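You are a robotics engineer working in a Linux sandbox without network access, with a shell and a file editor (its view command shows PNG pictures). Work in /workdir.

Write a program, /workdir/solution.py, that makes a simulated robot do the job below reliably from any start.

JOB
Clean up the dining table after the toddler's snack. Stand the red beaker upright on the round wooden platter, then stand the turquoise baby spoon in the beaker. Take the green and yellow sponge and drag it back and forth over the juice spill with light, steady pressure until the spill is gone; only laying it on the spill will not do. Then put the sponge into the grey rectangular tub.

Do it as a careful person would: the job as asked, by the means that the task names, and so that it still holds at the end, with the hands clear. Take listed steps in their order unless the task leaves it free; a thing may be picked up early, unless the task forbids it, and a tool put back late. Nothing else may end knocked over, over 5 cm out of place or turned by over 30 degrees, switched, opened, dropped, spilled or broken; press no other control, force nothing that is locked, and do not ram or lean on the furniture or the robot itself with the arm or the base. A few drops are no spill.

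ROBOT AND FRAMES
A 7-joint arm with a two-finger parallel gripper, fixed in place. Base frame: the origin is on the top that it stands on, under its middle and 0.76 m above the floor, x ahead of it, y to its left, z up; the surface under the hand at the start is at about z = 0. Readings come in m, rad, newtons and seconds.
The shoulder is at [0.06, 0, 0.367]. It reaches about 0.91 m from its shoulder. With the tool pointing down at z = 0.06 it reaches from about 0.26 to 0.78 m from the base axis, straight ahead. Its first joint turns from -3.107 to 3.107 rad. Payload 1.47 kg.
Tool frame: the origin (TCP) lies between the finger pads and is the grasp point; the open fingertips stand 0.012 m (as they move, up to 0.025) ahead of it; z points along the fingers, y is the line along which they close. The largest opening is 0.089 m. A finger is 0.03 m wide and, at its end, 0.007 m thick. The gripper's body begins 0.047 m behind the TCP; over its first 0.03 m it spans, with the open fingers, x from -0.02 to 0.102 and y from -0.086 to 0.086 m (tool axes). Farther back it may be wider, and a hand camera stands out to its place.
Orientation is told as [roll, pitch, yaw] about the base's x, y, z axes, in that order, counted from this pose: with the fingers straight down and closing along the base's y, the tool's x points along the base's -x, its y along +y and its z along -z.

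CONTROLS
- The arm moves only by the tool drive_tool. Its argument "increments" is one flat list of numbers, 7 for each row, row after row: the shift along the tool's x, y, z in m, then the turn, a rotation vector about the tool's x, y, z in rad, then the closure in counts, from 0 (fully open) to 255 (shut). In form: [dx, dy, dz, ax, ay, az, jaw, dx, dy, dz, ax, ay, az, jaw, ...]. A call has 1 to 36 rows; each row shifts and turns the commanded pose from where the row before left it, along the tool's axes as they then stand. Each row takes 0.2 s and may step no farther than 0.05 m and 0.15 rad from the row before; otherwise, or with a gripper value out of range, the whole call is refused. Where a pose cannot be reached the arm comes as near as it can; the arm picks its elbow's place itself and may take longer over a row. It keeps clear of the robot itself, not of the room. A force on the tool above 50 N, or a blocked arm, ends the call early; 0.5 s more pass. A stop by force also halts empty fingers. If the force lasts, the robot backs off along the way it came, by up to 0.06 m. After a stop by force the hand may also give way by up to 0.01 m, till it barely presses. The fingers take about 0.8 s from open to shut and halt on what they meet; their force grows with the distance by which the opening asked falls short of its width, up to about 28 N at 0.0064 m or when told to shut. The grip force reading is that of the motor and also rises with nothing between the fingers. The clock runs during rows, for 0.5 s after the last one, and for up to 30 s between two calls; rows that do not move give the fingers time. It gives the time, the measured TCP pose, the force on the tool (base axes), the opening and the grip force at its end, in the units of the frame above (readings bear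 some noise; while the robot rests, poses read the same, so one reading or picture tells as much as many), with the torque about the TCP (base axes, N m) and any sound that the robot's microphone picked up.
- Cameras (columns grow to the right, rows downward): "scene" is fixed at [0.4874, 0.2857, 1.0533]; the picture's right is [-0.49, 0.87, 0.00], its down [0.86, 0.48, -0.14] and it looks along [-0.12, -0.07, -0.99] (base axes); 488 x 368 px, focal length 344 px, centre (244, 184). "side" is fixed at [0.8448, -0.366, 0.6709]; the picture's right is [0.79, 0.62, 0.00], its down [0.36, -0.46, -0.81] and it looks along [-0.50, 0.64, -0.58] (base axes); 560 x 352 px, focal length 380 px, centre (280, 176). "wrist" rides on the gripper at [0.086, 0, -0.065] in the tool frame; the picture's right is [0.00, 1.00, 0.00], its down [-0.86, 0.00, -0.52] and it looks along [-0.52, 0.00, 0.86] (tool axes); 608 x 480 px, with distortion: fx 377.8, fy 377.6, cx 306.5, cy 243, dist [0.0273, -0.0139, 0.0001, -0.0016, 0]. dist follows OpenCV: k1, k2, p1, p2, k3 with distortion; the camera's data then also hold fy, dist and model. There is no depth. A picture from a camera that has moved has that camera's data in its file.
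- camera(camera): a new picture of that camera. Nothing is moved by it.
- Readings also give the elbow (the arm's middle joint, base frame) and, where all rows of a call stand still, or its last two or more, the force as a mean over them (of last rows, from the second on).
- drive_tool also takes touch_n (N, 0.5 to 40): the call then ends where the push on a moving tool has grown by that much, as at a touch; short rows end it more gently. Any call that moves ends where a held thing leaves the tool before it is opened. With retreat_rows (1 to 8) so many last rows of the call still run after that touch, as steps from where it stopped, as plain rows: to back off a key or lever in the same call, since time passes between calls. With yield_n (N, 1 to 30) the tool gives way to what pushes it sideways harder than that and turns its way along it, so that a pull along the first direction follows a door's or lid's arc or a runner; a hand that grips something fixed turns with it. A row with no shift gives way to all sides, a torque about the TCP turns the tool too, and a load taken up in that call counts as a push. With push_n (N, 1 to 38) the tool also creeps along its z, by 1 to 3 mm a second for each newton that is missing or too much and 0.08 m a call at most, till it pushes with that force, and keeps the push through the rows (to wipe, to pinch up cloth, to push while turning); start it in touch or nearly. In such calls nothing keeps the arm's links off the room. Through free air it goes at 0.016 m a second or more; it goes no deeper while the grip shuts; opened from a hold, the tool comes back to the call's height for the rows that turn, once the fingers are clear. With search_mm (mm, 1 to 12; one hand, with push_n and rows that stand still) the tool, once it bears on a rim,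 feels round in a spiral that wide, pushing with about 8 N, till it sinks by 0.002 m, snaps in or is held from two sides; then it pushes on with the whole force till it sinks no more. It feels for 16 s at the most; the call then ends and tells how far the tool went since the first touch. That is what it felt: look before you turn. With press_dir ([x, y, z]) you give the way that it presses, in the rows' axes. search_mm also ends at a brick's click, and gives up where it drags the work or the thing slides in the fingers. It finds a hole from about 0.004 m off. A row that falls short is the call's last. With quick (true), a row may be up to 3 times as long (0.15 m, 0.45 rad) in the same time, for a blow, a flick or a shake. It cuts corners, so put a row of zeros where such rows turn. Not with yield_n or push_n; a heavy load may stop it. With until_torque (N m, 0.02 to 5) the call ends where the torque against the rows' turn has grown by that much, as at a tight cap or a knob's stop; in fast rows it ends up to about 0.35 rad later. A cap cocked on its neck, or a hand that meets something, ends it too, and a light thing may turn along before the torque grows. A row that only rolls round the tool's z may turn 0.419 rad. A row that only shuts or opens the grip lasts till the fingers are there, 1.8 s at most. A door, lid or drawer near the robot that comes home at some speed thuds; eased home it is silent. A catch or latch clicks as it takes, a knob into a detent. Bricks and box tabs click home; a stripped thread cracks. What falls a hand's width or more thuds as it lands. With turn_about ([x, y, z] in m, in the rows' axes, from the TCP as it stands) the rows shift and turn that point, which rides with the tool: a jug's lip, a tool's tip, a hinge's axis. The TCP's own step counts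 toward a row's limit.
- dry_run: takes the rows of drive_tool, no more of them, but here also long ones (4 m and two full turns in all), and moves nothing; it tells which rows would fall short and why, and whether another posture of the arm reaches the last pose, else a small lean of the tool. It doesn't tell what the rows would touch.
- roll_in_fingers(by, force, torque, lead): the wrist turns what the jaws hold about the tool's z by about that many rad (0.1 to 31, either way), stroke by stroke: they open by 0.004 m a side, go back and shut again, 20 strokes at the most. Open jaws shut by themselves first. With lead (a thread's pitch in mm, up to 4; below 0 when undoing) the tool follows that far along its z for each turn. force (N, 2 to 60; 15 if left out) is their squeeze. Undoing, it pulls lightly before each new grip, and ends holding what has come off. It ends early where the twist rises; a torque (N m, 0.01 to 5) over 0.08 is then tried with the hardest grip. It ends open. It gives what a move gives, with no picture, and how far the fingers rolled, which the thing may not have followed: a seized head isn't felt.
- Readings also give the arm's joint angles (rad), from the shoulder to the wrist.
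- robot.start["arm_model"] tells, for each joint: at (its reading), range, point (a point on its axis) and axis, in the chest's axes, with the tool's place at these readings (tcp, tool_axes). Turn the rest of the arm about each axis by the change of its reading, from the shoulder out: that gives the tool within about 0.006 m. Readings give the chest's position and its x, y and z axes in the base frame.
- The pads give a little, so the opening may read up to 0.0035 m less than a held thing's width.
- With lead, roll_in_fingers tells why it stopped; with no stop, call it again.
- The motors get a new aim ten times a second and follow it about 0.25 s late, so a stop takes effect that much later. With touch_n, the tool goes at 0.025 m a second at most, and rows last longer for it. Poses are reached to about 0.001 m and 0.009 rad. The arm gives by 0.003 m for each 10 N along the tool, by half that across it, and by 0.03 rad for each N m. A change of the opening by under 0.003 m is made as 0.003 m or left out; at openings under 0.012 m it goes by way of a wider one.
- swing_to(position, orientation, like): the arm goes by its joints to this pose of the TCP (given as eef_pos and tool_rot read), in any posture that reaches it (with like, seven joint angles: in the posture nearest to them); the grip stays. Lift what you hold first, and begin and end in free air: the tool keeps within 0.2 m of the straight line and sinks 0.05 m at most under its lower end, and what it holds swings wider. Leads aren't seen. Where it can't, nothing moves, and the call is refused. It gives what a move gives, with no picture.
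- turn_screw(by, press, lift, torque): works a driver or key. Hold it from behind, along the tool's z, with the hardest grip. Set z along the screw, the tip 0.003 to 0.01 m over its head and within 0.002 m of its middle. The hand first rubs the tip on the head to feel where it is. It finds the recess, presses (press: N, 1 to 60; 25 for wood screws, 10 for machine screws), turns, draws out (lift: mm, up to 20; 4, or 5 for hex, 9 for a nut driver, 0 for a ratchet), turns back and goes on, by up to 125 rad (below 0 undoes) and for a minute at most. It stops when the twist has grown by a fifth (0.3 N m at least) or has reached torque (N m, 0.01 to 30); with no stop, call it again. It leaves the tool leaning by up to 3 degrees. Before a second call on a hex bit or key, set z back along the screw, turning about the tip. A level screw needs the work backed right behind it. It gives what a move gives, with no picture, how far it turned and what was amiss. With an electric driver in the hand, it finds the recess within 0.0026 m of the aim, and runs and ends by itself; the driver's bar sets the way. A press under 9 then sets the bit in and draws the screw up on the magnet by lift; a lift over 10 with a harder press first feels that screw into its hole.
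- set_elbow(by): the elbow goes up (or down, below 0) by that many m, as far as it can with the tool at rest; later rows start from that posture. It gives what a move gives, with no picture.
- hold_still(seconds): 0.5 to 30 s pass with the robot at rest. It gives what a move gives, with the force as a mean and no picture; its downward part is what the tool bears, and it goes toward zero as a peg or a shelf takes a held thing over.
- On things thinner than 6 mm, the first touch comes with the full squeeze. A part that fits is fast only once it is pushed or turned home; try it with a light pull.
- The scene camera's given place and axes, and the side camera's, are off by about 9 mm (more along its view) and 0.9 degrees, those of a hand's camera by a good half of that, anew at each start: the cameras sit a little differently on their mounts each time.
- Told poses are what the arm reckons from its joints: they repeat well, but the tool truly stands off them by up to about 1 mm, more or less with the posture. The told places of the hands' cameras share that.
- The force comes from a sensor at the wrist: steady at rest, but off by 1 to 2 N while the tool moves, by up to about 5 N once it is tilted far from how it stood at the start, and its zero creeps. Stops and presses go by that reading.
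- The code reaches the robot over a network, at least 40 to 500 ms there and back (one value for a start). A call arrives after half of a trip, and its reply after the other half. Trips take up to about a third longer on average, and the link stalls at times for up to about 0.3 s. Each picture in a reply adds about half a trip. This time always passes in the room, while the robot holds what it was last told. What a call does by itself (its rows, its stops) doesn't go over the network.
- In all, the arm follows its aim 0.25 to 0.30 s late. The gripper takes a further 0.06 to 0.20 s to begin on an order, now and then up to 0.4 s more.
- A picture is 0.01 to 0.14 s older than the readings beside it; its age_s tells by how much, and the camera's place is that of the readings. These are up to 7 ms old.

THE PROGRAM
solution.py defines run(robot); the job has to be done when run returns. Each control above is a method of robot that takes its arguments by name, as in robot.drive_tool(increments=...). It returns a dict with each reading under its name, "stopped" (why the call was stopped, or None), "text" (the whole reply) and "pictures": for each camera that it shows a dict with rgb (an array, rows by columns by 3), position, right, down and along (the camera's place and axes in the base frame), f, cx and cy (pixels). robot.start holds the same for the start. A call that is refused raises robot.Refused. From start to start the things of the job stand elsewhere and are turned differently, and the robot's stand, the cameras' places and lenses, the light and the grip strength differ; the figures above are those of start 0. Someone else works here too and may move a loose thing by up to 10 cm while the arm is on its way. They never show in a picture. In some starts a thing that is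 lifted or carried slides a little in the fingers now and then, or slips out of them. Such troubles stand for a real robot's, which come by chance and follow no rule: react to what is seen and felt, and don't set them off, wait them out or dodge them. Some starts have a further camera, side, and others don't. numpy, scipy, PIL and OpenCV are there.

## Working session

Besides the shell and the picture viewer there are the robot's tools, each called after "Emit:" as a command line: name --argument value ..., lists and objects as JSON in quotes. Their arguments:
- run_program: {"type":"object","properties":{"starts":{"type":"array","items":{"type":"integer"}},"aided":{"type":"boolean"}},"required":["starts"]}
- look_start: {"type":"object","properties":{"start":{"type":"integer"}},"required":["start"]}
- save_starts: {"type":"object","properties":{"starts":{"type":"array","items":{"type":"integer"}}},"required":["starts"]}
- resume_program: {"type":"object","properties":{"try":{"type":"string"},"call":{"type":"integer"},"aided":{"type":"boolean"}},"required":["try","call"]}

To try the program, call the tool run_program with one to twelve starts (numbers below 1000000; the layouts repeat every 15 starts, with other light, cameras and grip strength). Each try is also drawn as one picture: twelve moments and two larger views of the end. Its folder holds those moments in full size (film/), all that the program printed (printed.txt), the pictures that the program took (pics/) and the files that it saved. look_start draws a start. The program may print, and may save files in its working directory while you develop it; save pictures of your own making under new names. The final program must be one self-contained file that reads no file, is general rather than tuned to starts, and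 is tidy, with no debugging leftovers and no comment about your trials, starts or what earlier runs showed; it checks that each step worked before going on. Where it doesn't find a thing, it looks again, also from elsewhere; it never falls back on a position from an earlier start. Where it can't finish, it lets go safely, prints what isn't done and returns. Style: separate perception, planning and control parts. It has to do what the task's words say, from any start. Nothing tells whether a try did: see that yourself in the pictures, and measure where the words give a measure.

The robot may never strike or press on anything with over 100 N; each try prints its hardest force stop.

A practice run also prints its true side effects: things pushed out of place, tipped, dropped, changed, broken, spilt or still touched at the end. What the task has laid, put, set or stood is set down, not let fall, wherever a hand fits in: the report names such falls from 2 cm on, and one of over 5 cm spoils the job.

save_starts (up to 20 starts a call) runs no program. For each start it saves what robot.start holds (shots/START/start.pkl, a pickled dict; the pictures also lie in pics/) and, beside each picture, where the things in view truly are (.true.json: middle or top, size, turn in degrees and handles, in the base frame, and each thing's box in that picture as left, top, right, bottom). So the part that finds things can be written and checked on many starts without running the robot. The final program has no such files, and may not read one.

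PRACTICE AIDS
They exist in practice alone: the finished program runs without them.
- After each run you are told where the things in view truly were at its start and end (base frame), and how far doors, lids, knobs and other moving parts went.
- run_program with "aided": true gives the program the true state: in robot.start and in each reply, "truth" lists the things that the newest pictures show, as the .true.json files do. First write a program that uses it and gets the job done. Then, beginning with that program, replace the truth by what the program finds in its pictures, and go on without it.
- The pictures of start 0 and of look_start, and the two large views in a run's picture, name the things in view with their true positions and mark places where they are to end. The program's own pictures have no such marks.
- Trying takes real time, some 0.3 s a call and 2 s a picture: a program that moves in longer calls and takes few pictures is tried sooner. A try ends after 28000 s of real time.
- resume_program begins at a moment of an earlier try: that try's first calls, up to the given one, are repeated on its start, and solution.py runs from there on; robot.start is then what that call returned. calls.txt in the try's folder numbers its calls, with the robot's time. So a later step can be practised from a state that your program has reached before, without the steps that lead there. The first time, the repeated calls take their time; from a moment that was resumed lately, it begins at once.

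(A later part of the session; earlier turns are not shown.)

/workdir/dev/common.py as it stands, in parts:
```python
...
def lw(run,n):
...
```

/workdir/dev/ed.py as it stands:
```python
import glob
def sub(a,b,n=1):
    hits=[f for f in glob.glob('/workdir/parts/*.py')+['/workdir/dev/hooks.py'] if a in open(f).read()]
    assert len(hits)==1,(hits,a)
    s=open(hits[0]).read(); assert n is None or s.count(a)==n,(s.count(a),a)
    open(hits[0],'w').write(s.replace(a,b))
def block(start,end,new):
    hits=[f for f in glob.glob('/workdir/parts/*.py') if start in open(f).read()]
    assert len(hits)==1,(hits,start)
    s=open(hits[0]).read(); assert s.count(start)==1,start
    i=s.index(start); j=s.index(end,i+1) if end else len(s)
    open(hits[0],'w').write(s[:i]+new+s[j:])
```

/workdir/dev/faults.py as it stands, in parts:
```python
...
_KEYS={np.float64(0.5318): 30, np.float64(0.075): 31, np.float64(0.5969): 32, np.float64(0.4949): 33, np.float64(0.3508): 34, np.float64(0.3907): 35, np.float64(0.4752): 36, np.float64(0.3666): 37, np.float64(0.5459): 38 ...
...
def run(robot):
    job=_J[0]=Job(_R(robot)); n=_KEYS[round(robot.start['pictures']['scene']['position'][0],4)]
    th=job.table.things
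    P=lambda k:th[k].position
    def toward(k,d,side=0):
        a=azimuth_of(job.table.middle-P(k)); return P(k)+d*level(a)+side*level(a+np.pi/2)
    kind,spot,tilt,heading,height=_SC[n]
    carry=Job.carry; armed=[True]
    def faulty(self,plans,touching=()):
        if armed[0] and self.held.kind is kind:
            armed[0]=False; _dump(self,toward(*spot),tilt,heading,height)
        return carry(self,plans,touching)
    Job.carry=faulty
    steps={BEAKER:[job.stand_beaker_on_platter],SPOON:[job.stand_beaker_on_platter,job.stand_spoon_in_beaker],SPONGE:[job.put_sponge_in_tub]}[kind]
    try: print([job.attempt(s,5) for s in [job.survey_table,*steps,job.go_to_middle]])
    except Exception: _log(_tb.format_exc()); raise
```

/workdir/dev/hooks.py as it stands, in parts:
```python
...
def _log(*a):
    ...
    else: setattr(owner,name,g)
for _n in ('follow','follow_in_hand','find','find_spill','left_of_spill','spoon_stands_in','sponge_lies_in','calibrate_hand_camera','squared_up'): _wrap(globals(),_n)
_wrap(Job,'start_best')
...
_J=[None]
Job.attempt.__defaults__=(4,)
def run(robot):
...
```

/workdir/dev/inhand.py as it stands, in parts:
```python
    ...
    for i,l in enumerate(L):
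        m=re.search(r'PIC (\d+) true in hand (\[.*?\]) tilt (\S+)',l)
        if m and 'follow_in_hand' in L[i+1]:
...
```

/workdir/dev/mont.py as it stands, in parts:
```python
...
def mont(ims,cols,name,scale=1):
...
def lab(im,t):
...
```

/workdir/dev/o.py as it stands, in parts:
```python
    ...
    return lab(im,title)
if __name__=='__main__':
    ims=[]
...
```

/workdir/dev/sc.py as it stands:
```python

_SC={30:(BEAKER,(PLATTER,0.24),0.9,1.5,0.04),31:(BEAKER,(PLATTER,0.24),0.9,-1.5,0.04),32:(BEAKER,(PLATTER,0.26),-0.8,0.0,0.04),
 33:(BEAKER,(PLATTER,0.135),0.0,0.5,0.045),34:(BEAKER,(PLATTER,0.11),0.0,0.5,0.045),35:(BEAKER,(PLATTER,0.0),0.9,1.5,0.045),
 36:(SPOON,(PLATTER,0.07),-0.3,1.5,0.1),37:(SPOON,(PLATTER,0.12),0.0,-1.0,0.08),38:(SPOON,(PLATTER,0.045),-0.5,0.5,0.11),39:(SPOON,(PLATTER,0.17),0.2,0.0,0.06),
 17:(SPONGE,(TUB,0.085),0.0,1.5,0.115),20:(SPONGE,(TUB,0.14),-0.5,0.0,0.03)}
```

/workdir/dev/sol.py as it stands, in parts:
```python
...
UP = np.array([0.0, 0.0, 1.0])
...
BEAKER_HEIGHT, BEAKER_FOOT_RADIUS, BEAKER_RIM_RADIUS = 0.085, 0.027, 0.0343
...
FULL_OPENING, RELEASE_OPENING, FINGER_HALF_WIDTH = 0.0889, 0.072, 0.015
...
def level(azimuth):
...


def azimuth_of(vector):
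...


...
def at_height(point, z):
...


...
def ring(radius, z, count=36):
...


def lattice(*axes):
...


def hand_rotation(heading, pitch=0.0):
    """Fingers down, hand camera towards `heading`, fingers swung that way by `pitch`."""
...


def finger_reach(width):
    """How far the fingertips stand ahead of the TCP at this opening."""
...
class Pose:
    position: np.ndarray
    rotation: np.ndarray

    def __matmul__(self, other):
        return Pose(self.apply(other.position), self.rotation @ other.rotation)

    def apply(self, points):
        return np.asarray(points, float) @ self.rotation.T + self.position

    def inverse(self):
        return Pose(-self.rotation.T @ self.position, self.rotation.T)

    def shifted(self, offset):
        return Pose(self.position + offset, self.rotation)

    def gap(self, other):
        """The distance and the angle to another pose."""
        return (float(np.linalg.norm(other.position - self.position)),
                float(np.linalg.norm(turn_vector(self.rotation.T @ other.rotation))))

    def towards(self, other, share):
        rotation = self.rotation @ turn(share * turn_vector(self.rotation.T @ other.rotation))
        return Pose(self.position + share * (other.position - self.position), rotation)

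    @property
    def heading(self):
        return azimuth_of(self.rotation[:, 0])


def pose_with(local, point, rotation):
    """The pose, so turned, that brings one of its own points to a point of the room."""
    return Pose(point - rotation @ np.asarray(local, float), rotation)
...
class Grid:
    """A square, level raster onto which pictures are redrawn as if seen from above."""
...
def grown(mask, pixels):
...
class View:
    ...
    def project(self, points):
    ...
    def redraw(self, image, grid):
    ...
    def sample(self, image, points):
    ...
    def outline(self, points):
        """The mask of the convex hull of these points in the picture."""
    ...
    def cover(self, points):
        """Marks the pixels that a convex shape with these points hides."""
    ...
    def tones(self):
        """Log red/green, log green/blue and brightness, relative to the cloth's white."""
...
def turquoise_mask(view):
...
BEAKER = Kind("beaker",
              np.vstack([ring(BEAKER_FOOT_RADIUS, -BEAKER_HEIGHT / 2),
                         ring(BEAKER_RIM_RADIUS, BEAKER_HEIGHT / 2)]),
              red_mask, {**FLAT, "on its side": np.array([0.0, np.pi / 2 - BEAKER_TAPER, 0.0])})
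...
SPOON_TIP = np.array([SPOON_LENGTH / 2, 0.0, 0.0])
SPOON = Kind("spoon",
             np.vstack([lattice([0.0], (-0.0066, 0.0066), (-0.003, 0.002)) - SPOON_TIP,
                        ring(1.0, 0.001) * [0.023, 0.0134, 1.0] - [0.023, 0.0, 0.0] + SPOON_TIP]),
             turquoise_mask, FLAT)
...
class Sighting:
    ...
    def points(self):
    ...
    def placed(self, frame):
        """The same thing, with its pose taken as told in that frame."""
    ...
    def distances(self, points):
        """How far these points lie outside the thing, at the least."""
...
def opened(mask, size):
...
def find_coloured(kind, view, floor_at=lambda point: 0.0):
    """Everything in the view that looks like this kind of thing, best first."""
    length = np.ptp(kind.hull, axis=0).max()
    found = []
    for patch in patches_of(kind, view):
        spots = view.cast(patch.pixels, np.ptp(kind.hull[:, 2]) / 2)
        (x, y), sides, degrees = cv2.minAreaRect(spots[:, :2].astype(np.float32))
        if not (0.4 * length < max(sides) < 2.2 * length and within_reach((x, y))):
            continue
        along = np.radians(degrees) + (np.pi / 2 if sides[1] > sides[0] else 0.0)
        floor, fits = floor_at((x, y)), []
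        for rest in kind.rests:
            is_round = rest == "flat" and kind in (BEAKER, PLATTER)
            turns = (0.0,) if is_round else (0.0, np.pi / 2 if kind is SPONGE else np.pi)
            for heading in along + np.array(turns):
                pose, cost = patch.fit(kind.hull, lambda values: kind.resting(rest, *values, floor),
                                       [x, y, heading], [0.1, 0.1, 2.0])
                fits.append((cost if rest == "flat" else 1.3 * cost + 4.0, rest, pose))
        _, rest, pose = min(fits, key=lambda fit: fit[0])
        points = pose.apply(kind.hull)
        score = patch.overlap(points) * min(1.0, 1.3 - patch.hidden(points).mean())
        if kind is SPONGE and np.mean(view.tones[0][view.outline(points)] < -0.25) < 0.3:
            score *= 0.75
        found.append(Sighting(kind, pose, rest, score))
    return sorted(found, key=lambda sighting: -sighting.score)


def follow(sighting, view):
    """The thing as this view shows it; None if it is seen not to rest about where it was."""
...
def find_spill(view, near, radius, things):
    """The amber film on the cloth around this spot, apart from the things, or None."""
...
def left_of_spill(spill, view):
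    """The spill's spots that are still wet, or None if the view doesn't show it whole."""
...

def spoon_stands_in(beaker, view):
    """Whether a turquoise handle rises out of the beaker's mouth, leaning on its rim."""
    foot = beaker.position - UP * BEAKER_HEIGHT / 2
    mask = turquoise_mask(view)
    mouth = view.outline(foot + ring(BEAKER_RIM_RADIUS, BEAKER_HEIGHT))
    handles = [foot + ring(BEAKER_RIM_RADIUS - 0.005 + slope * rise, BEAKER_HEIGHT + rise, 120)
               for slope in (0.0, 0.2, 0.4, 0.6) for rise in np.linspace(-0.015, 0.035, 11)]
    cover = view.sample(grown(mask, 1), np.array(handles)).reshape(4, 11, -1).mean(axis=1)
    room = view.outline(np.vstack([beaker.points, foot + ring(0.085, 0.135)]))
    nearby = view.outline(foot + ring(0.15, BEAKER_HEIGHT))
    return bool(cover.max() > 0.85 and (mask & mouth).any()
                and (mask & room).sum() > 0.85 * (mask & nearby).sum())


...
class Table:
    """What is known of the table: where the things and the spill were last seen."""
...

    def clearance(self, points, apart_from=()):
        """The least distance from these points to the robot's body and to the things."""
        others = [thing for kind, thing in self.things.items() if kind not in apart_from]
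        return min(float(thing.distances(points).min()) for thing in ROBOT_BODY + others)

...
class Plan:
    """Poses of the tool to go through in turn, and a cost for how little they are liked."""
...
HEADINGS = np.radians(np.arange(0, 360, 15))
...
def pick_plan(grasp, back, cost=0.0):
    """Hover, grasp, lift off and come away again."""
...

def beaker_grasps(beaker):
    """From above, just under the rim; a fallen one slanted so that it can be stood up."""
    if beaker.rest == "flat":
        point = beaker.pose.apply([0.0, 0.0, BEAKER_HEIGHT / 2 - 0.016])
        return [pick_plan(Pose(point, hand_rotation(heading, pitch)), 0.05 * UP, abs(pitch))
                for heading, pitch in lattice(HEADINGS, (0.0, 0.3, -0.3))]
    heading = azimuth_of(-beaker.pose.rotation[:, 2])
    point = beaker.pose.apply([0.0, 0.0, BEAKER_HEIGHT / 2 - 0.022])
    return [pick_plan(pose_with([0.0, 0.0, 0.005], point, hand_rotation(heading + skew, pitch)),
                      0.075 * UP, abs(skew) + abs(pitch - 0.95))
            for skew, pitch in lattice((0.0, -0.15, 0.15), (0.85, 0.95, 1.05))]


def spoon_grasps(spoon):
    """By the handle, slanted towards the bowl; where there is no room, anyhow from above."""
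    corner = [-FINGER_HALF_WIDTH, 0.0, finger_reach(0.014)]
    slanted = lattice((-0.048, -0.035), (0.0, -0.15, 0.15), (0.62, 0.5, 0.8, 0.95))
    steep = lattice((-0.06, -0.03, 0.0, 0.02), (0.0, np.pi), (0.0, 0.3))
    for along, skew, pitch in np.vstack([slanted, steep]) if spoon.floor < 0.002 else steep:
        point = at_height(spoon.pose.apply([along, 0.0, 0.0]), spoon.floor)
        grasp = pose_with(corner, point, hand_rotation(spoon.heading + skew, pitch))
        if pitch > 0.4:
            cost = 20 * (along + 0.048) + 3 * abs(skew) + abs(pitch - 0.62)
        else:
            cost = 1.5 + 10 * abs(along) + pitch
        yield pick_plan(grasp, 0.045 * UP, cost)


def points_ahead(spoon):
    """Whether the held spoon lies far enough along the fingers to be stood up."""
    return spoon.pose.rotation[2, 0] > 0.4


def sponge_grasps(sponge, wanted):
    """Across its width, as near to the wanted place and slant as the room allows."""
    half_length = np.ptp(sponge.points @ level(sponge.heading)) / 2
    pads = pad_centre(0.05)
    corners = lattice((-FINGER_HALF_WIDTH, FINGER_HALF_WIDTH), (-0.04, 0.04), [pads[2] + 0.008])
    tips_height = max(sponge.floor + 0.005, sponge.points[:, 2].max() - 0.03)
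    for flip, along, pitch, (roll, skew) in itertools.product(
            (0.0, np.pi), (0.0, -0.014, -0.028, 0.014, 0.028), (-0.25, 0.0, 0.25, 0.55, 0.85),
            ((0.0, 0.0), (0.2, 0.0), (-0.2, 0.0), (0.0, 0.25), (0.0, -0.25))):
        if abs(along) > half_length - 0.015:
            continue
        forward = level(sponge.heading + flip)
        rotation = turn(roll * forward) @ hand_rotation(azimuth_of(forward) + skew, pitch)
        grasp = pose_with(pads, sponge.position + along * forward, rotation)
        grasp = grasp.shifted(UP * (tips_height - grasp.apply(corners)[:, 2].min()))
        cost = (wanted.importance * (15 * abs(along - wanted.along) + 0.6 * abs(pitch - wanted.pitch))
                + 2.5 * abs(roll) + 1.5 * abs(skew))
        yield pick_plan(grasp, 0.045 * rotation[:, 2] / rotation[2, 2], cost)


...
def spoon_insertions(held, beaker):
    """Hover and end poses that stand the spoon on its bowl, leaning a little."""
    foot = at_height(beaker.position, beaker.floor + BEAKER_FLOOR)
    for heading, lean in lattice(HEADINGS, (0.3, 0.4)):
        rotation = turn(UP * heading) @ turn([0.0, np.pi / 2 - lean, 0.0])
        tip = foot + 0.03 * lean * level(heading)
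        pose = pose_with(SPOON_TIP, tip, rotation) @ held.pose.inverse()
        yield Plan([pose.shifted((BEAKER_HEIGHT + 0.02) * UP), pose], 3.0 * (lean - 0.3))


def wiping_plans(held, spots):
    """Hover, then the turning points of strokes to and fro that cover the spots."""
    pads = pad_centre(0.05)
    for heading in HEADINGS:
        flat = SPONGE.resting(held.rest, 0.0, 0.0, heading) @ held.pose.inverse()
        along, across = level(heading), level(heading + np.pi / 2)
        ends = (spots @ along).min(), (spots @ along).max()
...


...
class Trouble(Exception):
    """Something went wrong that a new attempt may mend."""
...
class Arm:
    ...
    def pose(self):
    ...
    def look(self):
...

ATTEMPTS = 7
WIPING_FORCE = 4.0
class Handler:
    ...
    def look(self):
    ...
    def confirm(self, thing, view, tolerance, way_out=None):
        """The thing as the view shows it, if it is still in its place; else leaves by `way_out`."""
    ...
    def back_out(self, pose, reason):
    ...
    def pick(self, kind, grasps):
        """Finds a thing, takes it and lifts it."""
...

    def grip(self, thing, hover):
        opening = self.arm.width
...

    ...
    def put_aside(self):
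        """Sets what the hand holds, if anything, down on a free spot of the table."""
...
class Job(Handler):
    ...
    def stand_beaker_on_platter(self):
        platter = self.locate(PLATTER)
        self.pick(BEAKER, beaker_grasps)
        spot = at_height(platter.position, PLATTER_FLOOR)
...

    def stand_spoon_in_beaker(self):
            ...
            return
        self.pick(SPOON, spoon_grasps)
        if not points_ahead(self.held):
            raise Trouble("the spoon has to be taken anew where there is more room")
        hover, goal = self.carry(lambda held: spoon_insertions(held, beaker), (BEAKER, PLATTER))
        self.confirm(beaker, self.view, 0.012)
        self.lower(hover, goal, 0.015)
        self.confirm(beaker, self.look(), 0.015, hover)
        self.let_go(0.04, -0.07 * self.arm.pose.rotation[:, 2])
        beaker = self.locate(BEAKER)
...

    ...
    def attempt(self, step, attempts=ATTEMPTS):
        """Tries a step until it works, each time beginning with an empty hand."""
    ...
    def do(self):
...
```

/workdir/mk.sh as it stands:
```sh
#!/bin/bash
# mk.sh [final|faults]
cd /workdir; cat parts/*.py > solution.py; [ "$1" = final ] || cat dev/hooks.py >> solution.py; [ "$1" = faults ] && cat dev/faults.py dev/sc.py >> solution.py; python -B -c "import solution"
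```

```bash
cd /workdir/dev && cat > /tmp/e1.py <<'EOF'
from ed import *
sub('''            score *= 0.75
''','''            score *= 0.75 if view.tool is None else 0.85
''')
sub('''def spoon_stands_in(beaker, view):''','''def spoon_reaches_into(beaker, view):
    """Whether the held spoon enters the beaker's mouth and is hidden by its near wall."""
    mask = opened(turquoise_mask(view), 3) > 0
    mouth = view.outline(beaker.pose.apply(ring(BEAKER_RIM_RADIUS, BEAKER_HEIGHT / 2)))
    wall = view.outline(beaker.points) & ~grown(mouth, 15)
    return bool(mask[wall].sum() < 0.15 * mask[mouth].sum())


def spoon_stands_in(beaker, view):''')
sub('''    def clearance(self, points, apart_from=()):''','''    def lies_free(self, thing):
        """Whether a thing rests on the bare table, with no part of it over another thing."""
        return all(other.distances(thing.points * [1, 1, 0] + other.top * UP).min() > 0.001
                   for kind, other in self.things.items() if kind is not thing.kind)

    def clearance(self, points, apart_from=()):''')
sub('''    @property
    def heading(self):
        return azimuth_of(self.pose.rotation @ turn''','''    @property
    def top(self):
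        return float(self.points[:, 2].max())

    @property
    def heading(self):
        return azimuth_of(self.pose.rotation @ turn''')
sub('sponge.points[:, 2].max() - 0.03','sponge.top - 0.03')
block('def beaker_grasps(beaker):','def sponge_grasps(','''def beaker_grasps(beaker):
    """From above, just under the rim; a fallen one slanted towards its foot, room allowing."""
    if beaker.rest == "flat":
        point = beaker.pose.apply([0.0, 0.0, BEAKER_HEIGHT / 2 - 0.016])
        return [pick_plan(Pose(point, hand_rotation(heading, pitch)), 0.05 * UP, abs(pitch))
                for heading, pitch in lattice(HEADINGS, (0.0, 0.3, -0.3))]
    heading = azimuth_of(-beaker.pose.rotation[:, 2])
    point = beaker.pose.apply([0.0, 0.0, BEAKER_HEIGHT / 2 - 0.022])
    slanted = lattice((0.0, -0.15, 0.15), (0.85, 0.95, 1.05))
    steep = lattice((0.0, np.pi), (-0.3, 0.0, 0.3))
    return [pick_plan(pose_with([0.0, 0.0, 0.005], point, hand_rotation(heading + skew, pitch)),
                      0.075 * UP, min(abs(skew), 0.4) + (abs(pitch - 0.95) if pitch > 0.4 else 1.8))
            for skew, pitch in np.vstack([slanted, steep])]


def spoon_grasps(spoon, lies_free):
    """By the handle, slanted towards the bowl; if propped up or hemmed in, anyhow from above."""
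    corner = [-FINGER_HALF_WIDTH, 0.0, finger_reach(0.014)]
    slanted = lattice((-0.048, -0.035), (0.0, -0.15, 0.15), (0.62, 0.5, 0.8, 0.95))
    steep = lattice((-0.06, -0.03, 0.0, 0.02), (0.0, np.pi), (0.0, 0.3))
    for along, skew, pitch in np.vstack([slanted, steep]) if lies_free else steep:
        point = at_height(spoon.pose.apply([along, 0.0, 0.0]), spoon.floor)
        grasp = pose_with(corner, point, hand_rotation(spoon.heading + skew, pitch))
        if pitch > 0.4:
            cost = 20 * (along + 0.048) + 3 * abs(skew) + abs(pitch - 0.62)
        else:
            cost = 1.5 + 10 * abs(along) + 0.1 * skew + pitch
        yield pick_plan(grasp, 0.045 * UP, cost)


def can_be_stood_up(held):
    """Whether the end on which a held thing is to stand points well along the fingers."""
    foot = SPOON_TIP if held.kind is SPOON else -UP
    return (held.pose.rotation @ foot)[2] > 0.4 * np.linalg.norm(foot)


''')
sub('''        self.pick(SPOON, spoon_grasps)
        if not points_ahead(self.held):
            raise Trouble("the spoon has to be taken anew where there is more room")
''','''        self.pick_to_stand(SPOON, lambda spoon: spoon_grasps(spoon, self.table.lies_free(spoon)))
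''')
sub('self.pick(BEAKER, beaker_grasps)','self.pick_to_stand(BEAKER, beaker_grasps)')
sub('''    def grip(self, thing, hover):''','''    def pick_to_stand(self, kind, grasps):
        """Takes a thing so that it can be stood up, if need be by way of a roomier spot."""
        for _ in range(3):
            self.pick(kind, grasps)
            if can_be_stood_up(self.held):
                return
            self.put_aside()
        raise Trouble(f"the {kind.name} can't be taken so that it could be stood up")

    def grip(self, thing, hover):''')
sub('''        self.confirm(beaker, self.look(), 0.015, hover)
''','''        if not spoon_reaches_into(self.confirm(beaker, self.look(), 0.015, hover), self.view):
            self.back_out(hover, "the spoon missed the beaker")
''')
block('''        tip = foot + 0.03 * lean * level(heading)''','''

def wiping_plans''','''        hover, goal = (pose_with(SPOON_TIP, foot + offset, rotation) @ held.pose.inverse()
                       for offset in ((BEAKER_HEIGHT + 0.02) * UP, 0.03 * lean * level(heading)))
        yield Plan([hover, goal], 3.0 * (lean - 0.3))
''')
sub('ATTEMPTS = 7','ATTEMPTS = 8')
EOF
python /tmp/e1.py 2>&1 || (cp /tmp/e1.py . && python e1.py && rm e1.py); cd .. && ./mk.sh faults && cat > /tmp/t.py <<'EOF'
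import sys; sys.path.insert(0,'/workdir/dev')
from common import *
L=[('014_start15',25),('014_start19',23)]+[(f'014_start{s}',19) for s in (16,18,21,22,23,24,26,27,28,29)]+[('015_start36',30),('015_start37',34),('015_start38',30),('015_start39',29)]
for r,n in L:
    v=lw(r,n); v.cover(v.held.placed(v.tool).points); b=follow(v.things[BEAKER],v)
    mask = opened(turquoise_mask(v), 3) > 0
    mouth = v.outline(b.pose.apply(ring(BEAKER_RIM_RADIUS, BEAKER_HEIGHT / 2)))
    wall = v.outline(b.points) & ~grown(mouth, 15)
    print(r,n,spoon_reaches_into(b,v),mask[wall].sum(),mask[mouth].sum(),wall.sum(),mouth.sum())
for r,n in [('015_start37',30),('015_start39',22),('015_start36',21)]+[(f'014_start{s}',15) for s in (16,18,21,22,23,24,26,27,28,29)]:
    v=lw(r,n); t=Table(); t.things=v.things; print(r,t.lies_free(v.things[SPOON]),end='; ')
EOF
python /tmp/t.py
```

```text
Traceback (most recent call last):
  File "/tmp/e1.py", line 1, in <module>
    from ed import *
ModuleNotFoundError: No module named 'ed'
014_start15 25 True 0 2840 29767 28456
014_start19 23 True 0 2344 28797 18088
014_start16 19 True 0 2150 29743 16451
014_start18 19 True 0 2284 27281 18322
014_start21 19 True 0 2013 29928 17828
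014_start22 19 True 0 2297 28044 18092
014_start23 19 True 0 2939 34448 25510
014_start24 19 True 0 2211 31796 16987
014_start26 19 True 0 1770 28744 13837
014_start27 19 True 0 2229 31822 17976
014_start28 19 True 0 2169 33910 16789
014_start29 19 True 0 2491 31675 21837
015_start36 30 True 0 1973 45778 14443
015_start37 34 False 15625 2912 31119 17084
015_start38 30 True 0 1757 30214 14182
015_start39 29 True 0 2012 28761 17960
015_start37 False; 015_start39 True; 015_start36 False; 014_start16 True; 014_start18 True; 014_start21 True; 014_start22 True; 014_start23 True; 014_start24 True; 014_start26 True; 014_start27 True; 014_start28 True; 014_start29 True; 
```

```bash
cd /workdir && python - <<'EOF'
s=open('dev/faults.py').read()
s=s.replace("n=_KEYS[round(robot.start['pictures']['scene']['position'][0],4)]","n=_KEYS.get(round(robot.start['pictures']['scene']['position'][0],4))")
s=s.replace("=_SC[n]","=_SC.get(n,(None,)*5)")
i=s.index("    steps={")
s=s[:i]+"    try: job.do()\n    except Exception: _log(_tb.format_exc()); raise\n"
open('dev/faults.py','w').write(s)
s=open('dev/hooks.py').read()
s=s.replace("Job.attempt.__defaults__=(4,)","Job.attempt.__defaults__=(5,)").replace("'spoon_stands_in',","'spoon_stands_in','spoon_reaches_into','looks_into',")
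open('dev/hooks.py','w').write(s)
EOF
./mk.sh faults
```

```text
(no output)
```

Emit:
run_program --starts '[32,37,17,20,38,25,26,27,2,5,11,12]' --aided true

```text
start 32: the program ran to its end; ended at 252 s after 154 calls; force stops 0; side effects: none; picture: runs/016_start32/film.png
truly, at the start (base frame, m): red beaker middle [0.467, 0.394, 0.043], turned 86.0 degrees; wooden platter middle [0.439, -0.005, 0.01], turned 86.0 degrees; baby spoon middle [0.616, 0.374, 0.003], turned 86.0 degrees; sponge middle [0.263, 0.278, 0.016]; sink caddy middle [0.779, 0.273, 0.045], turned 86.0 degrees
truly, at the end (base frame, m): red beaker middle [0.436, -0.001, 0.048], turned 136.0 degrees; wooden platter middle [0.439, -0.005, 0.01], turned 86.0 degrees; baby spoon middle [0.427, -0.015, 0.073], turned 59.0 degrees; sponge middle [0.782, 0.245, 0.02]; sink caddy middle [0.779, 0.273, 0.045], turned 86.0 degrees
stand beaker on platter: the beaker slipped out of the fingers
The job is done.

start 37: the program ran to its end; ended at 358 s after 203 calls; force stops 0; side effects: none; picture: runs/016_start37/film.png
truly, at the start (base frame, m): red beaker middle [0.468, -0.386, 0.043], turned 6.0 degrees; wooden platter middle [0.07, -0.426, 0.01], turned 6.0 degrees; baby spoon middle [0.474, -0.536, 0.003], turned 6.0 degrees; sponge middle [0.3, -0.143, 0.016]; sink caddy middle [0.401, -0.715, 0.045], turned 6.0 degrees
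truly, at the end (base frame, m): red beaker middle [0.074, -0.425, 0.048], turned -34.0 degrees; wooden platter middle [0.07, -0.427, 0.01], turned 6.0 degrees; baby spoon middle [0.058, -0.427, 0.073], turned 12.0 degrees; sponge middle [0.377, -0.725, 0.02]; sink caddy middle [0.401, -0.715, 0.045], turned 6.0 degrees
stand spoon in beaker: the spoon slipped out of the fingers
stand spoon in beaker: the spoon is not where it was
The job is done.

start 17: the program ran to its end; ended at 286 s after 160 calls; force stops 0; side effects: none; picture: runs/016_start17/film.png
truly, at the start (base frame, m): red beaker middle [0.467, 0.394, 0.043], turned 86.0 degrees; wooden platter middle [0.439, -0.005, 0.01], turned 86.0 degrees; baby spoon middle [0.616, 0.374, 0.003], turned 86.0 degrees; sponge middle [0.263, 0.278, 0.016]; sink caddy middle [0.779, 0.273, 0.045], turned 86.0 degrees
truly, at the end (base frame, m): red beaker middle [0.439, -0.002, 0.048], turned 47.0 degrees; wooden platter middle [0.439, -0.005, 0.01], turned 86.0 degrees; baby spoon middle [0.429, -0.015, 0.073], turned 59.0 degrees; sponge middle [0.787, 0.243, 0.02]; sink caddy middle [0.779, 0.273, 0.045], turned 86.0 degrees
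wipe up spill: the sponge slipped out of the fingers
The job is done.

start 20: the program ran to its end; ended at 249 s after 156 calls; force stops 0; side effects: none; picture: runs/016_start20/film.png
truly, at the start (base frame, m): red beaker middle [0.165, 0.402, 0.043], turned 138.0 degrees; wooden platter middle [0.464, 0.137, 0.01], turned 138.0 degrees; baby spoon middle [0.272, 0.508, 0.003], turned 138.0 degrees; sponge middle [0.201, 0.169, 0.016]; sink caddy middle [0.452, 0.575, 0.045], turned 138.0 degrees; bunch of bananas middle [0.763, 0.544, 0.24], turned 135.0 degrees; wire fruit stand middle [0.746, 0.508, 0.216], turned -170.0 degrees; used kitchen roll middle [0.777, 0.573, 0.249], turned -26.0 degrees
truly, at the end (base frame, m): red beaker middle [0.462, 0.14, 0.048], turned 80.0 degrees; wooden platter middle [0.464, 0.137, 0.01], turned 138.0 degrees; baby spoon middle [0.462, 0.124, 0.073], turned 89.0 degrees; sponge middle [0.47, 0.553, 0.02]; sink caddy middle [0.452, 0.575, 0.045], turned 138.0 degrees
wipe up spill: the sponge slipped out of the fingers
The job is done.

start 38: the program ran to its end; ended at 391 s after 225 calls; force stops 0; side effects: none; picture: runs/016_start38/film.png
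truly, at the start (base frame, m): red beaker middle [0.342, 0.464, 0.043], turned 92.0 degrees; wooden platter middle [0.355, 0.064, 0.01], turned 92.0 degrees; baby spoon middle [0.492, 0.459, 0.003], turned 92.0 degrees; sponge middle [0.148, 0.403, 0.016]; sink caddy middle [0.665, 0.374, 0.045], turned 92.0 degrees
truly, at the end (base frame, m): red beaker middle [0.356, 0.062, 0.048], turned 37.0 degrees; wooden platter middle [0.355, 0.064, 0.01], turned 92.0 degrees; baby spoon middle [0.342, 0.055, 0.073], turned 29.0 degrees; sponge middle [0.671, 0.348, 0.02]; sink caddy middle [0.665, 0.374, 0.045], turned 92.0 degrees
stand spoon in beaker: the spoon is not where it was
stand spoon in beaker: the spoon slipped out of the fingers
stand spoon in beaker: the fingers missed the spoon
The job is done.

start 25: the program ran to its end; ended at 266 s after 136 calls; force stops 0; side effects: none; picture: runs/016_start25/film.png
truly, at the start (base frame, m): red beaker middle [0.196, 0.405, 0.043], turned 135.0 degrees; wooden platter middle [0.481, 0.124, 0.01], turned 135.0 degrees; baby spoon middle [0.309, 0.505, 0.003], turned 135.0 degrees; sponge middle [0.206, 0.163, 0.016]; sink caddy middle [0.492, 0.563, 0.045], turned 135.0 degrees
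truly, at the end (base frame, m): red beaker middle [0.479, 0.126, 0.048], turned 76.0 degrees; wooden platter middle [0.481, 0.124, 0.01], turned 135.0 degrees; baby spoon middle [0.477, 0.111, 0.074], turned 91.0 degrees; sponge middle [0.516, 0.549, 0.02]; sink caddy middle [0.492, 0.563, 0.045], turned 135.0 degrees
The job is done.

start 26: the program ran to its end; ended at 236 s after 139 calls; force stops 0; side effects: none; picture: runs/016_start26/film.png
truly, at the start (base frame, m): red beaker middle [0.339, -0.201, 0.043], turned 45.0 degrees; wooden platter middle [0.054, -0.482, 0.01], turned 45.0 degrees; baby spoon middle [0.437, -0.315, 0.003], turned 45.0 degrees; sponge middle [0.142, -0.176, 0.016]; sink caddy middle [0.492, -0.499, 0.045], turned 45.0 degrees
truly, at the end (base frame, m): red beaker middle [0.054, -0.482, 0.048], turned -4.0 degrees; wooden platter middle [0.054, -0.482, 0.01], turned 45.0 degrees; baby spoon middle [0.038, -0.483, 0.073], turned 4.0 degrees; sponge middle [0.472, -0.518, 0.02]; sink caddy middle [0.492, -0.499, 0.045], turned 45.0 degrees
The job is done.

start 27: the program ran to its end; ended at 244 s after 147 calls; force stops 0; side effects: none; picture: runs/016_start27/film.png
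truly, at the start (base frame, m): red beaker middle [0.256, 0.351, 0.043], turned 128.0 degrees; wooden platter middle [0.503, 0.037, 0.01], turned 128.0 degrees; baby spoon middle [0.38, 0.436, 0.003], turned 128.0 degrees; sponge middle [0.238, 0.102, 0.016]; sink caddy middle [0.569, 0.47, 0.045], turned 128.0 degrees; striped baby top middle [0.151, 0.777, 0.191], its own corners [[0.215, 0.886, 0.028], [0.029, 0.744, 0.041], [0.147, 0.738, 0.225], [0.161, 0.738, 0.23]], 40% lying open
truly, at the end (base frame, m): red beaker middle [0.504, 0.036, 0.048], turned 59.0 degrees; wooden platter middle [0.503, 0.037, 0.01], turned 128.0 degrees; baby spoon middle [0.5, 0.02, 0.073], turned 79.0 degrees; sponge middle [0.583, 0.444, 0.02]; sink caddy middle [0.569, 0.47, 0.045], turned 128.0 degrees
stand beaker on platter: the beaker is not where it was
The job is done.

start 2: the program ran to its end; ended at 295 s after 164 calls; force stops 0; side effects: none; picture: runs/016_start2/film.png
truly, at the start (base frame, m): red beaker middle [0.467, 0.394, 0.043], turned 86.0 degrees; wooden platter middle [0.439, -0.005, 0.01], turned 86.0 degrees; baby spoon middle [0.616, 0.374, 0.003], turned 86.0 degrees; sponge middle [0.263, 0.278, 0.016]; sink caddy middle [0.779, 0.273, 0.045], turned 86.0 degrees
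truly, at the end (base frame, m): red beaker middle [0.438, -0.001, 0.048], turned 45.0 degrees; wooden platter middle [0.439, -0.005, 0.01], turned 86.0 degrees; baby spoon middle [0.426, -0.012, 0.073], turned 40.0 degrees; sponge middle [0.78, 0.245, 0.02]; sink caddy middle [0.779, 0.273, 0.045], turned 86.0 degrees
stand spoon in beaker: the spoon slipped out of the fingers
The job is done.

start 5: the program ran to its end; ended at 211 s after 139 calls; force stops 0; side effects: none; picture: runs/016_start5/film.png
truly, at the start (base frame, m): red beaker middle [0.165, 0.402, 0.043], turned 138.0 degrees; wooden platter middle [0.464, 0.137, 0.01], turned 138.0 degrees; baby spoon middle [0.272, 0.508, 0.003], turned 138.0 degrees; sponge middle [0.201, 0.169, 0.016]; sink caddy middle [0.452, 0.575, 0.045], turned 138.0 degrees
truly, at the end (base frame, m): red beaker middle [0.462, 0.14, 0.048], turned 92.0 degrees; wooden platter middle [0.464, 0.137, 0.01], turned 138.0 degrees; baby spoon middle [0.462, 0.124, 0.073], turned 92.0 degrees; sponge middle [0.469, 0.552, 0.02]; sink caddy middle [0.452, 0.575, 0.045], turned 138.0 degrees
The job is done.

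start 11: the program ran to its end; ended at 286 s after 170 calls; force stops 0; side effects: none; picture: runs/016_start11/film.png
truly, at the start (base frame, m): red beaker middle [0.339, -0.201, 0.043], turned 45.0 degrees; wooden platter middle [0.054, -0.482, 0.01], turned 45.0 degrees; baby spoon middle [0.437, -0.315, 0.003], turned 45.0 degrees; sponge middle [0.142, -0.176, 0.016]; sink caddy middle [0.492, -0.499, 0.045], turned 45.0 degrees
truly, at the end (base frame, m): red beaker middle [0.049, -0.482, 0.048], turned -21.0 degrees; wooden platter middle [0.054, -0.482, 0.01], turned 45.0 degrees; baby spoon middle [0.033, -0.484, 0.073], turned 5.0 degrees; sponge middle [0.472, -0.519, 0.02]; sink caddy middle [0.492, -0.499, 0.045], turned 45.0 degrees
stand beaker on platter: the beaker is not where it was
stand spoon in beaker: the spoon slipped out of the fingers
The job is done.

start 12: the program ran to its end; ended at 838 s after 544 calls; force stops 0; side effects: none; picture: runs/016_start12/film.png
truly, at the start (base frame, m): red beaker middle [0.256, 0.351, 0.043], turned 128.0 degrees; wooden platter middle [0.503, 0.037, 0.01], turned 128.0 degrees; baby spoon middle [0.38, 0.436, 0.003], turned 128.0 degrees; sponge middle [0.238, 0.102, 0.016]; sink caddy middle [0.569, 0.47, 0.045], turned 128.0 degrees
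truly, at the end (base frame, m): red beaker middle [0.502, 0.037, 0.048], turned 72.0 degrees; wooden platter middle [0.503, 0.037, 0.01], turned 128.0 degrees; baby spoon middle [0.503, 0.021, 0.073], turned 92.0 degrees; sponge middle [0.331, 0.324, 0.016]; sink caddy middle [0.569, 0.47, 0.045], turned 128.0 degrees
stand beaker on platter: the beaker slipped out of the fingers
stand spoon in beaker: the spoon is not where it was
wipe up spill: some juice is left
wipe up spill: some juice is left
wipe up spill: some juice is left
wipe up spill: some juice is left
wipe up spill: some juice is left
Not done: wipe up spill, put sponge in tub, check beaker and spoon.
```

```bash
cd /workdir; grep -B1 -E "find_spill|left_of_spill" runs/016_start12/log.txt | grep -E "PIC|spill" | paste - - | cut -c1-150 | head -12; for d in runs/016_start*; do echo ${d#runs/} $(grep -E "find_spill|left_of_spill" $d/log.txt | sed -E 's/.* (n[0-9]+|None|\[\]).*/\1/'); done
```

```text
 = find_spill <spill [0.459, 0.34, 0.0] n973> 0.1s	   110 PIC 31
 = find_spill <spill [0.457, 0.32, 0.0] n1206> 0.0s	   141 PIC 38
 = left_of_spill n68 0.0s	   168 PIC 45
 = left_of_spill n65 0.0s	   197 PIC 52
 = left_of_spill n66 0.0s	   226 PIC 59
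 = left_of_spill n68 0.0s	   253 PIC 66
 = left_of_spill n72 0.0s	   280 PIC 73
 = left_of_spill n67 0.0s	   309 PIC 80
 = left_of_spill n68 0.0s	   338 PIC 87
 = left_of_spill n67 0.0s	   365 PIC 94
 = left_of_spill n69 0.0s	   397 PIC 102
 = left_of_spill n70 0.0s	   424 PIC 109
016_start11 n993 n892 n0
016_start12 n973 n1206 n68 n65 n66 n68 n72 n67 n68 n67 n69 n70 n69 n67 n68 n69 n68
016_start17 n944 n860 n0
016_start2 n984 n928 n0
016_start20 n1015 n897 n0
016_start25 n994 n891 n0
016_start26 n1014 n874 n0
016_start27 n1003 n896 n0
016_start32 n1002 n858 n0
016_start37 n993 n896 n0
016_start38 n1001 n1109 n0
016_start5 n966 n884 n0
```

```bash
cd /workdir && cat > dev/t_spill.py <<'EOF'
import sys,re; sys.path.insert(0,'/workdir/dev')
from common import *
def pics(run):
    L=open(f'/workdir/runs/{run}/log.txt').read().split('\n'); p=None; a=None; b=[]; near=None
    for l in L:
        m=re.search(r'PIC (\d+)',l)
        if m: p=int(m[1])
        if 'find_spill <' in l: a=p; near=np.array(eval(re.search(r'(\[.*?\])',l)[1]))
        if 'left_of_spill' in l: b.append(p)
    return a,b,near
def dots(v,spots,col):
    im=v.rgb.copy(); m=np.zeros(im.shape[:2],np.uint8)
    for x,y in v.project(spots).round().astype(int): cv2.circle(m,(x,y),2,1,-1)
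    cv2.drawContours(im,cv2.findContours(m,cv2.RETR_LIST,cv2.CHAIN_APPROX_NONE)[0],-1,col,1); return im
if __name__=='__main__':
    ims=[]
    for r in sys.argv[3:]:
        r=r.replace('.','_start'); a,b,near=pics(r); v=lw(r,a); w=lw(r,b[0])
        s=find_spill(v,near,0.2,list(v.things.values())); left=left_of_spill(s,w)
        print(r,len(s.spots),len(left),np.median(s.tints))
        for vv,sp,c in ((v,s.spots,(0,0,255)),(w,left,(255,0,0))):
            x,y=vv.project(s.position).astype(int); im=dots(vv,sp,c)
            ims.append(lab(im[max(y-110,0):y+110,max(x-130,0):x+130],r[4:]))
    mont(ims,int(sys.argv[1]),'a',float(sys.argv[2]))
EOF
python dev/t_spill.py 4 1.4 016.12 016.38 016.2 016.27
```

```text
016_start12 1204 64 0.44472057
016_start38 1110 0 0.44375247
016_start2 929 0 0.46161774
016_start27 891 0 0.49514118
```

View /workdir/view/a.png

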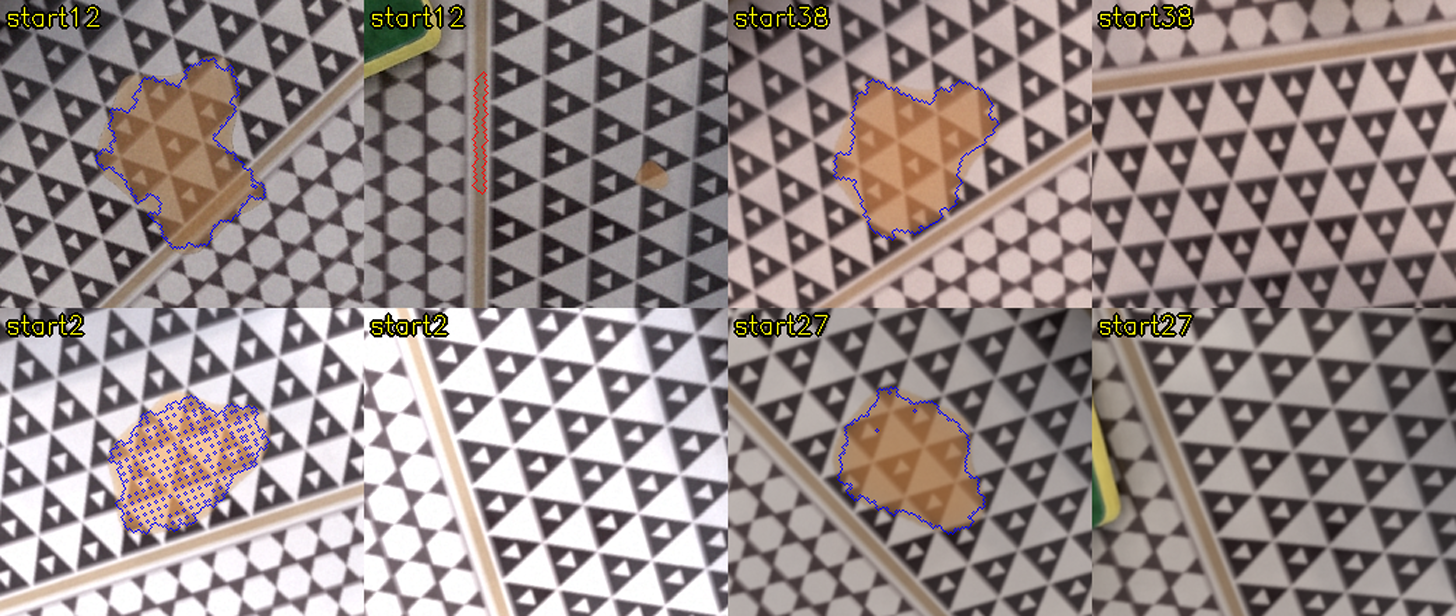

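```bash
cd /workdir && cat > dev/t_spill2.py <<'EOF'
from t_spill import *
import os
def cases():
    for d in sorted(glob.glob('/workdir/runs/01[4-9]_start*')+glob.glob('/workdir/runs/02*_start*')):
        r=d.split('/')[-1]
        if not os.path.exists(d+'/log.txt'): continue
        a,b,near=pics(r)
        if a and b: yield r,lw(r,a),lw(r,b[0]),near
if __name__=='__main__':
  ims=[]
  for r,v,w,near in cases():
    g=Grid(near,0.075,0.001)
    s=find_spill(v,near,0.2,list(v.things.values()))
    R,Y,Lg=[v.sample(t,s.spots) for t in v.tones]; R2,Y2,L2=[w.sample(t,s.spots) for t in w.tones]
    wh=(L2>0.85*np.percentile(L2,90))&(R2+Y2<np.median(R2+Y2)+0.06); dk=L2<np.percentile(L2,12)
    print(r[1:],'white: wet r%.2f y%.2f l%.2f dry r%.2f y%.2f l%.2f | dark: wet r%.2f y%.2f l%.2f dry r%.2f y%.2f l%.2f'%tuple(np.median(x[m]) for m in (wh,dk) for x in (R,Y,Lg,R2,Y2,L2)),'stripe %.2f'%np.percentile(w.redraw(w.tones[0]+w.tones[1],Grid(near,0.07,0.001)),98.5))
    ims+= [lab(np.vstack([x.redraw(x.rgb,g).astype(np.uint8) for x in (v,w)]),r[1:3]+'.'+r[9:])]
  mont(ims,8,'a',1.2)
EOF
cd dev; python t_spill2.py
```

```text
14_start15 white: wet r0.19 y0.26 l0.86 dry r-0.00 y-0.01 l1.03 | dark: wet r0.31 y0.41 l0.64 dry r0.11 y-0.04 l0.30 stripe 0.34
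14_start16 white: wet r0.18 y0.26 l0.88 dry r-0.00 y-0.00 l1.06 | dark: wet r0.31 y0.42 l0.65 dry r0.11 y-0.04 l0.31 stripe 0.27
14_start18 white: wet r0.17 y0.24 l0.82 dry r-0.00 y-0.01 l1.06 | dark: wet r0.31 y0.39 l0.60 dry r0.10 y-0.05 l0.32 stripe 0.23
14_start19 white: wet r0.18 y0.24 l0.85 dry r-0.00 y-0.01 l0.98 | dark: wet r0.31 y0.39 l0.61 dry r0.10 y-0.05 l0.30 stripe 0.22
14_start21 white: wet r0.17 y0.25 l0.88 dry r0.00 y-0.01 l0.98 | dark: wet r0.31 y0.41 l0.64 dry r0.11 y-0.03 l0.29 stripe 0.39
14_start22 white: wet r0.17 y0.24 l0.78 dry r-0.00 y-0.01 l0.98 | dark: wet r0.31 y0.41 l0.56 dry r0.10 y-0.04 l0.31 stripe 0.23
14_start23 white: wet r0.18 y0.25 l0.80 dry r0.00 y-0.01 l1.02 | dark: wet r0.31 y0.41 l0.58 dry r0.10 y-0.05 l0.30 stripe 0.24
14_start24 white: wet r0.18 y0.25 l0.82 dry r-0.00 y0.00 l1.00 | dark: wet r0.31 y0.40 l0.61 dry r0.10 y-0.04 l0.31 stripe 0.27
14_start26 white: wet r0.16 y0.25 l0.82 dry r0.00 y-0.00 l0.92 | dark: wet r0.31 y0.40 l0.59 dry r0.11 y-0.02 l0.29 stripe 0.25
14_start27 white: wet r0.19 y0.26 l0.84 dry r-0.00 y-0.00 l0.99 | dark: wet r0.31 y0.41 l0.62 dry r0.10 y-0.03 l0.30 stripe 0.27
14_start28 white: wet r0.17 y0.26 l0.84 dry r-0.00 y-0.00 l1.04 | dark: wet r0.31 y0.40 l0.63 dry r0.11 y-0.05 l0.32 stripe 0.22
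14_start29 white: wet r0.19 y0.24 l0.76 dry r0.00 y-0.01 l0.94 | dark: wet r0.32 y0.40 l0.55 dry r0.09 y-0.06 l0.28 stripe 0.24
16_start11 white: wet r0.18 y0.25 l0.87 dry r-0.00 y-0.01 l1.07 | dark: wet r0.31 y0.40 l0.63 dry r0.09 y-0.05 l0.33 stripe 0.25
16_start12 white: wet r0.16 y0.22 l0.86 dry r-0.00 y-0.00 l0.99 | dark: wet r0.28 y0.34 l0.61 dry r0.10 y-0.05 l0.29 stripe 0.26
16_start17 white: wet r0.17 y0.25 l0.84 dry r-0.00 y-0.01 l0.89 | dark: wet r0.29 y0.39 l0.63 dry r0.10 y-0.05 l0.27 stripe 0.22
16_start2 white: wet r0.20 y0.22 l0.82 dry r-0.00 y-0.00 l1.04 | dark: wet r0.31 y0.34 l0.60 dry r0.11 y-0.07 l0.34 stripe 0.23
16_start20 white: wet r0.18 y0.26 l0.86 dry r-0.00 y0.00 l1.08 | dark: wet r0.30 y0.40 l0.64 dry r0.12 y-0.03 l0.33 stripe 0.23
16_start25 white: wet r0.17 y0.26 l0.79 dry r-0.01 y-0.01 l0.98 | dark: wet r0.31 y0.42 l0.59 dry r0.10 y-0.05 l0.29 stripe 0.24
16_start26 white: wet r0.16 y0.25 l0.82 dry r-0.00 y-0.01 l1.01 | dark: wet r0.31 y0.40 l0.59 dry r0.10 y-0.03 l0.32 stripe 0.25
16_start27 white: wet r0.19 y0.25 l0.93 dry r-0.01 y-0.01 l1.12 | dark: wet r0.31 y0.41 l0.68 dry r0.10 y-0.04 l0.34 stripe 0.25
16_start32 white: wet r0.17 y0.24 l0.80 dry r-0.00 y-0.00 l1.07 | dark: wet r0.31 y0.39 l0.58 dry r0.09 y-0.05 l0.34 stripe 0.23
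16_start37 white: wet r0.17 y0.25 l0.75 dry r-0.00 y-0.01 l1.05 | dark: wet r0.31 y0.40 l0.55 dry r0.11 y-0.04 l0.32 stripe 0.24
16_start38 white: wet r0.16 y0.23 l0.85 dry r0.00 y-0.00 l0.99 | dark: wet r0.28 y0.34 l0.61 dry r0.11 y-0.04 l0.31 stripe 0.24
16_start5 white: wet r0.18 y0.25 l0.79 dry r-0.00 y-0.01 l1.00 | dark: wet r0.31 y0.40 l0.58 dry r0.10 y-0.05 l0.31 stripe 0.23
```

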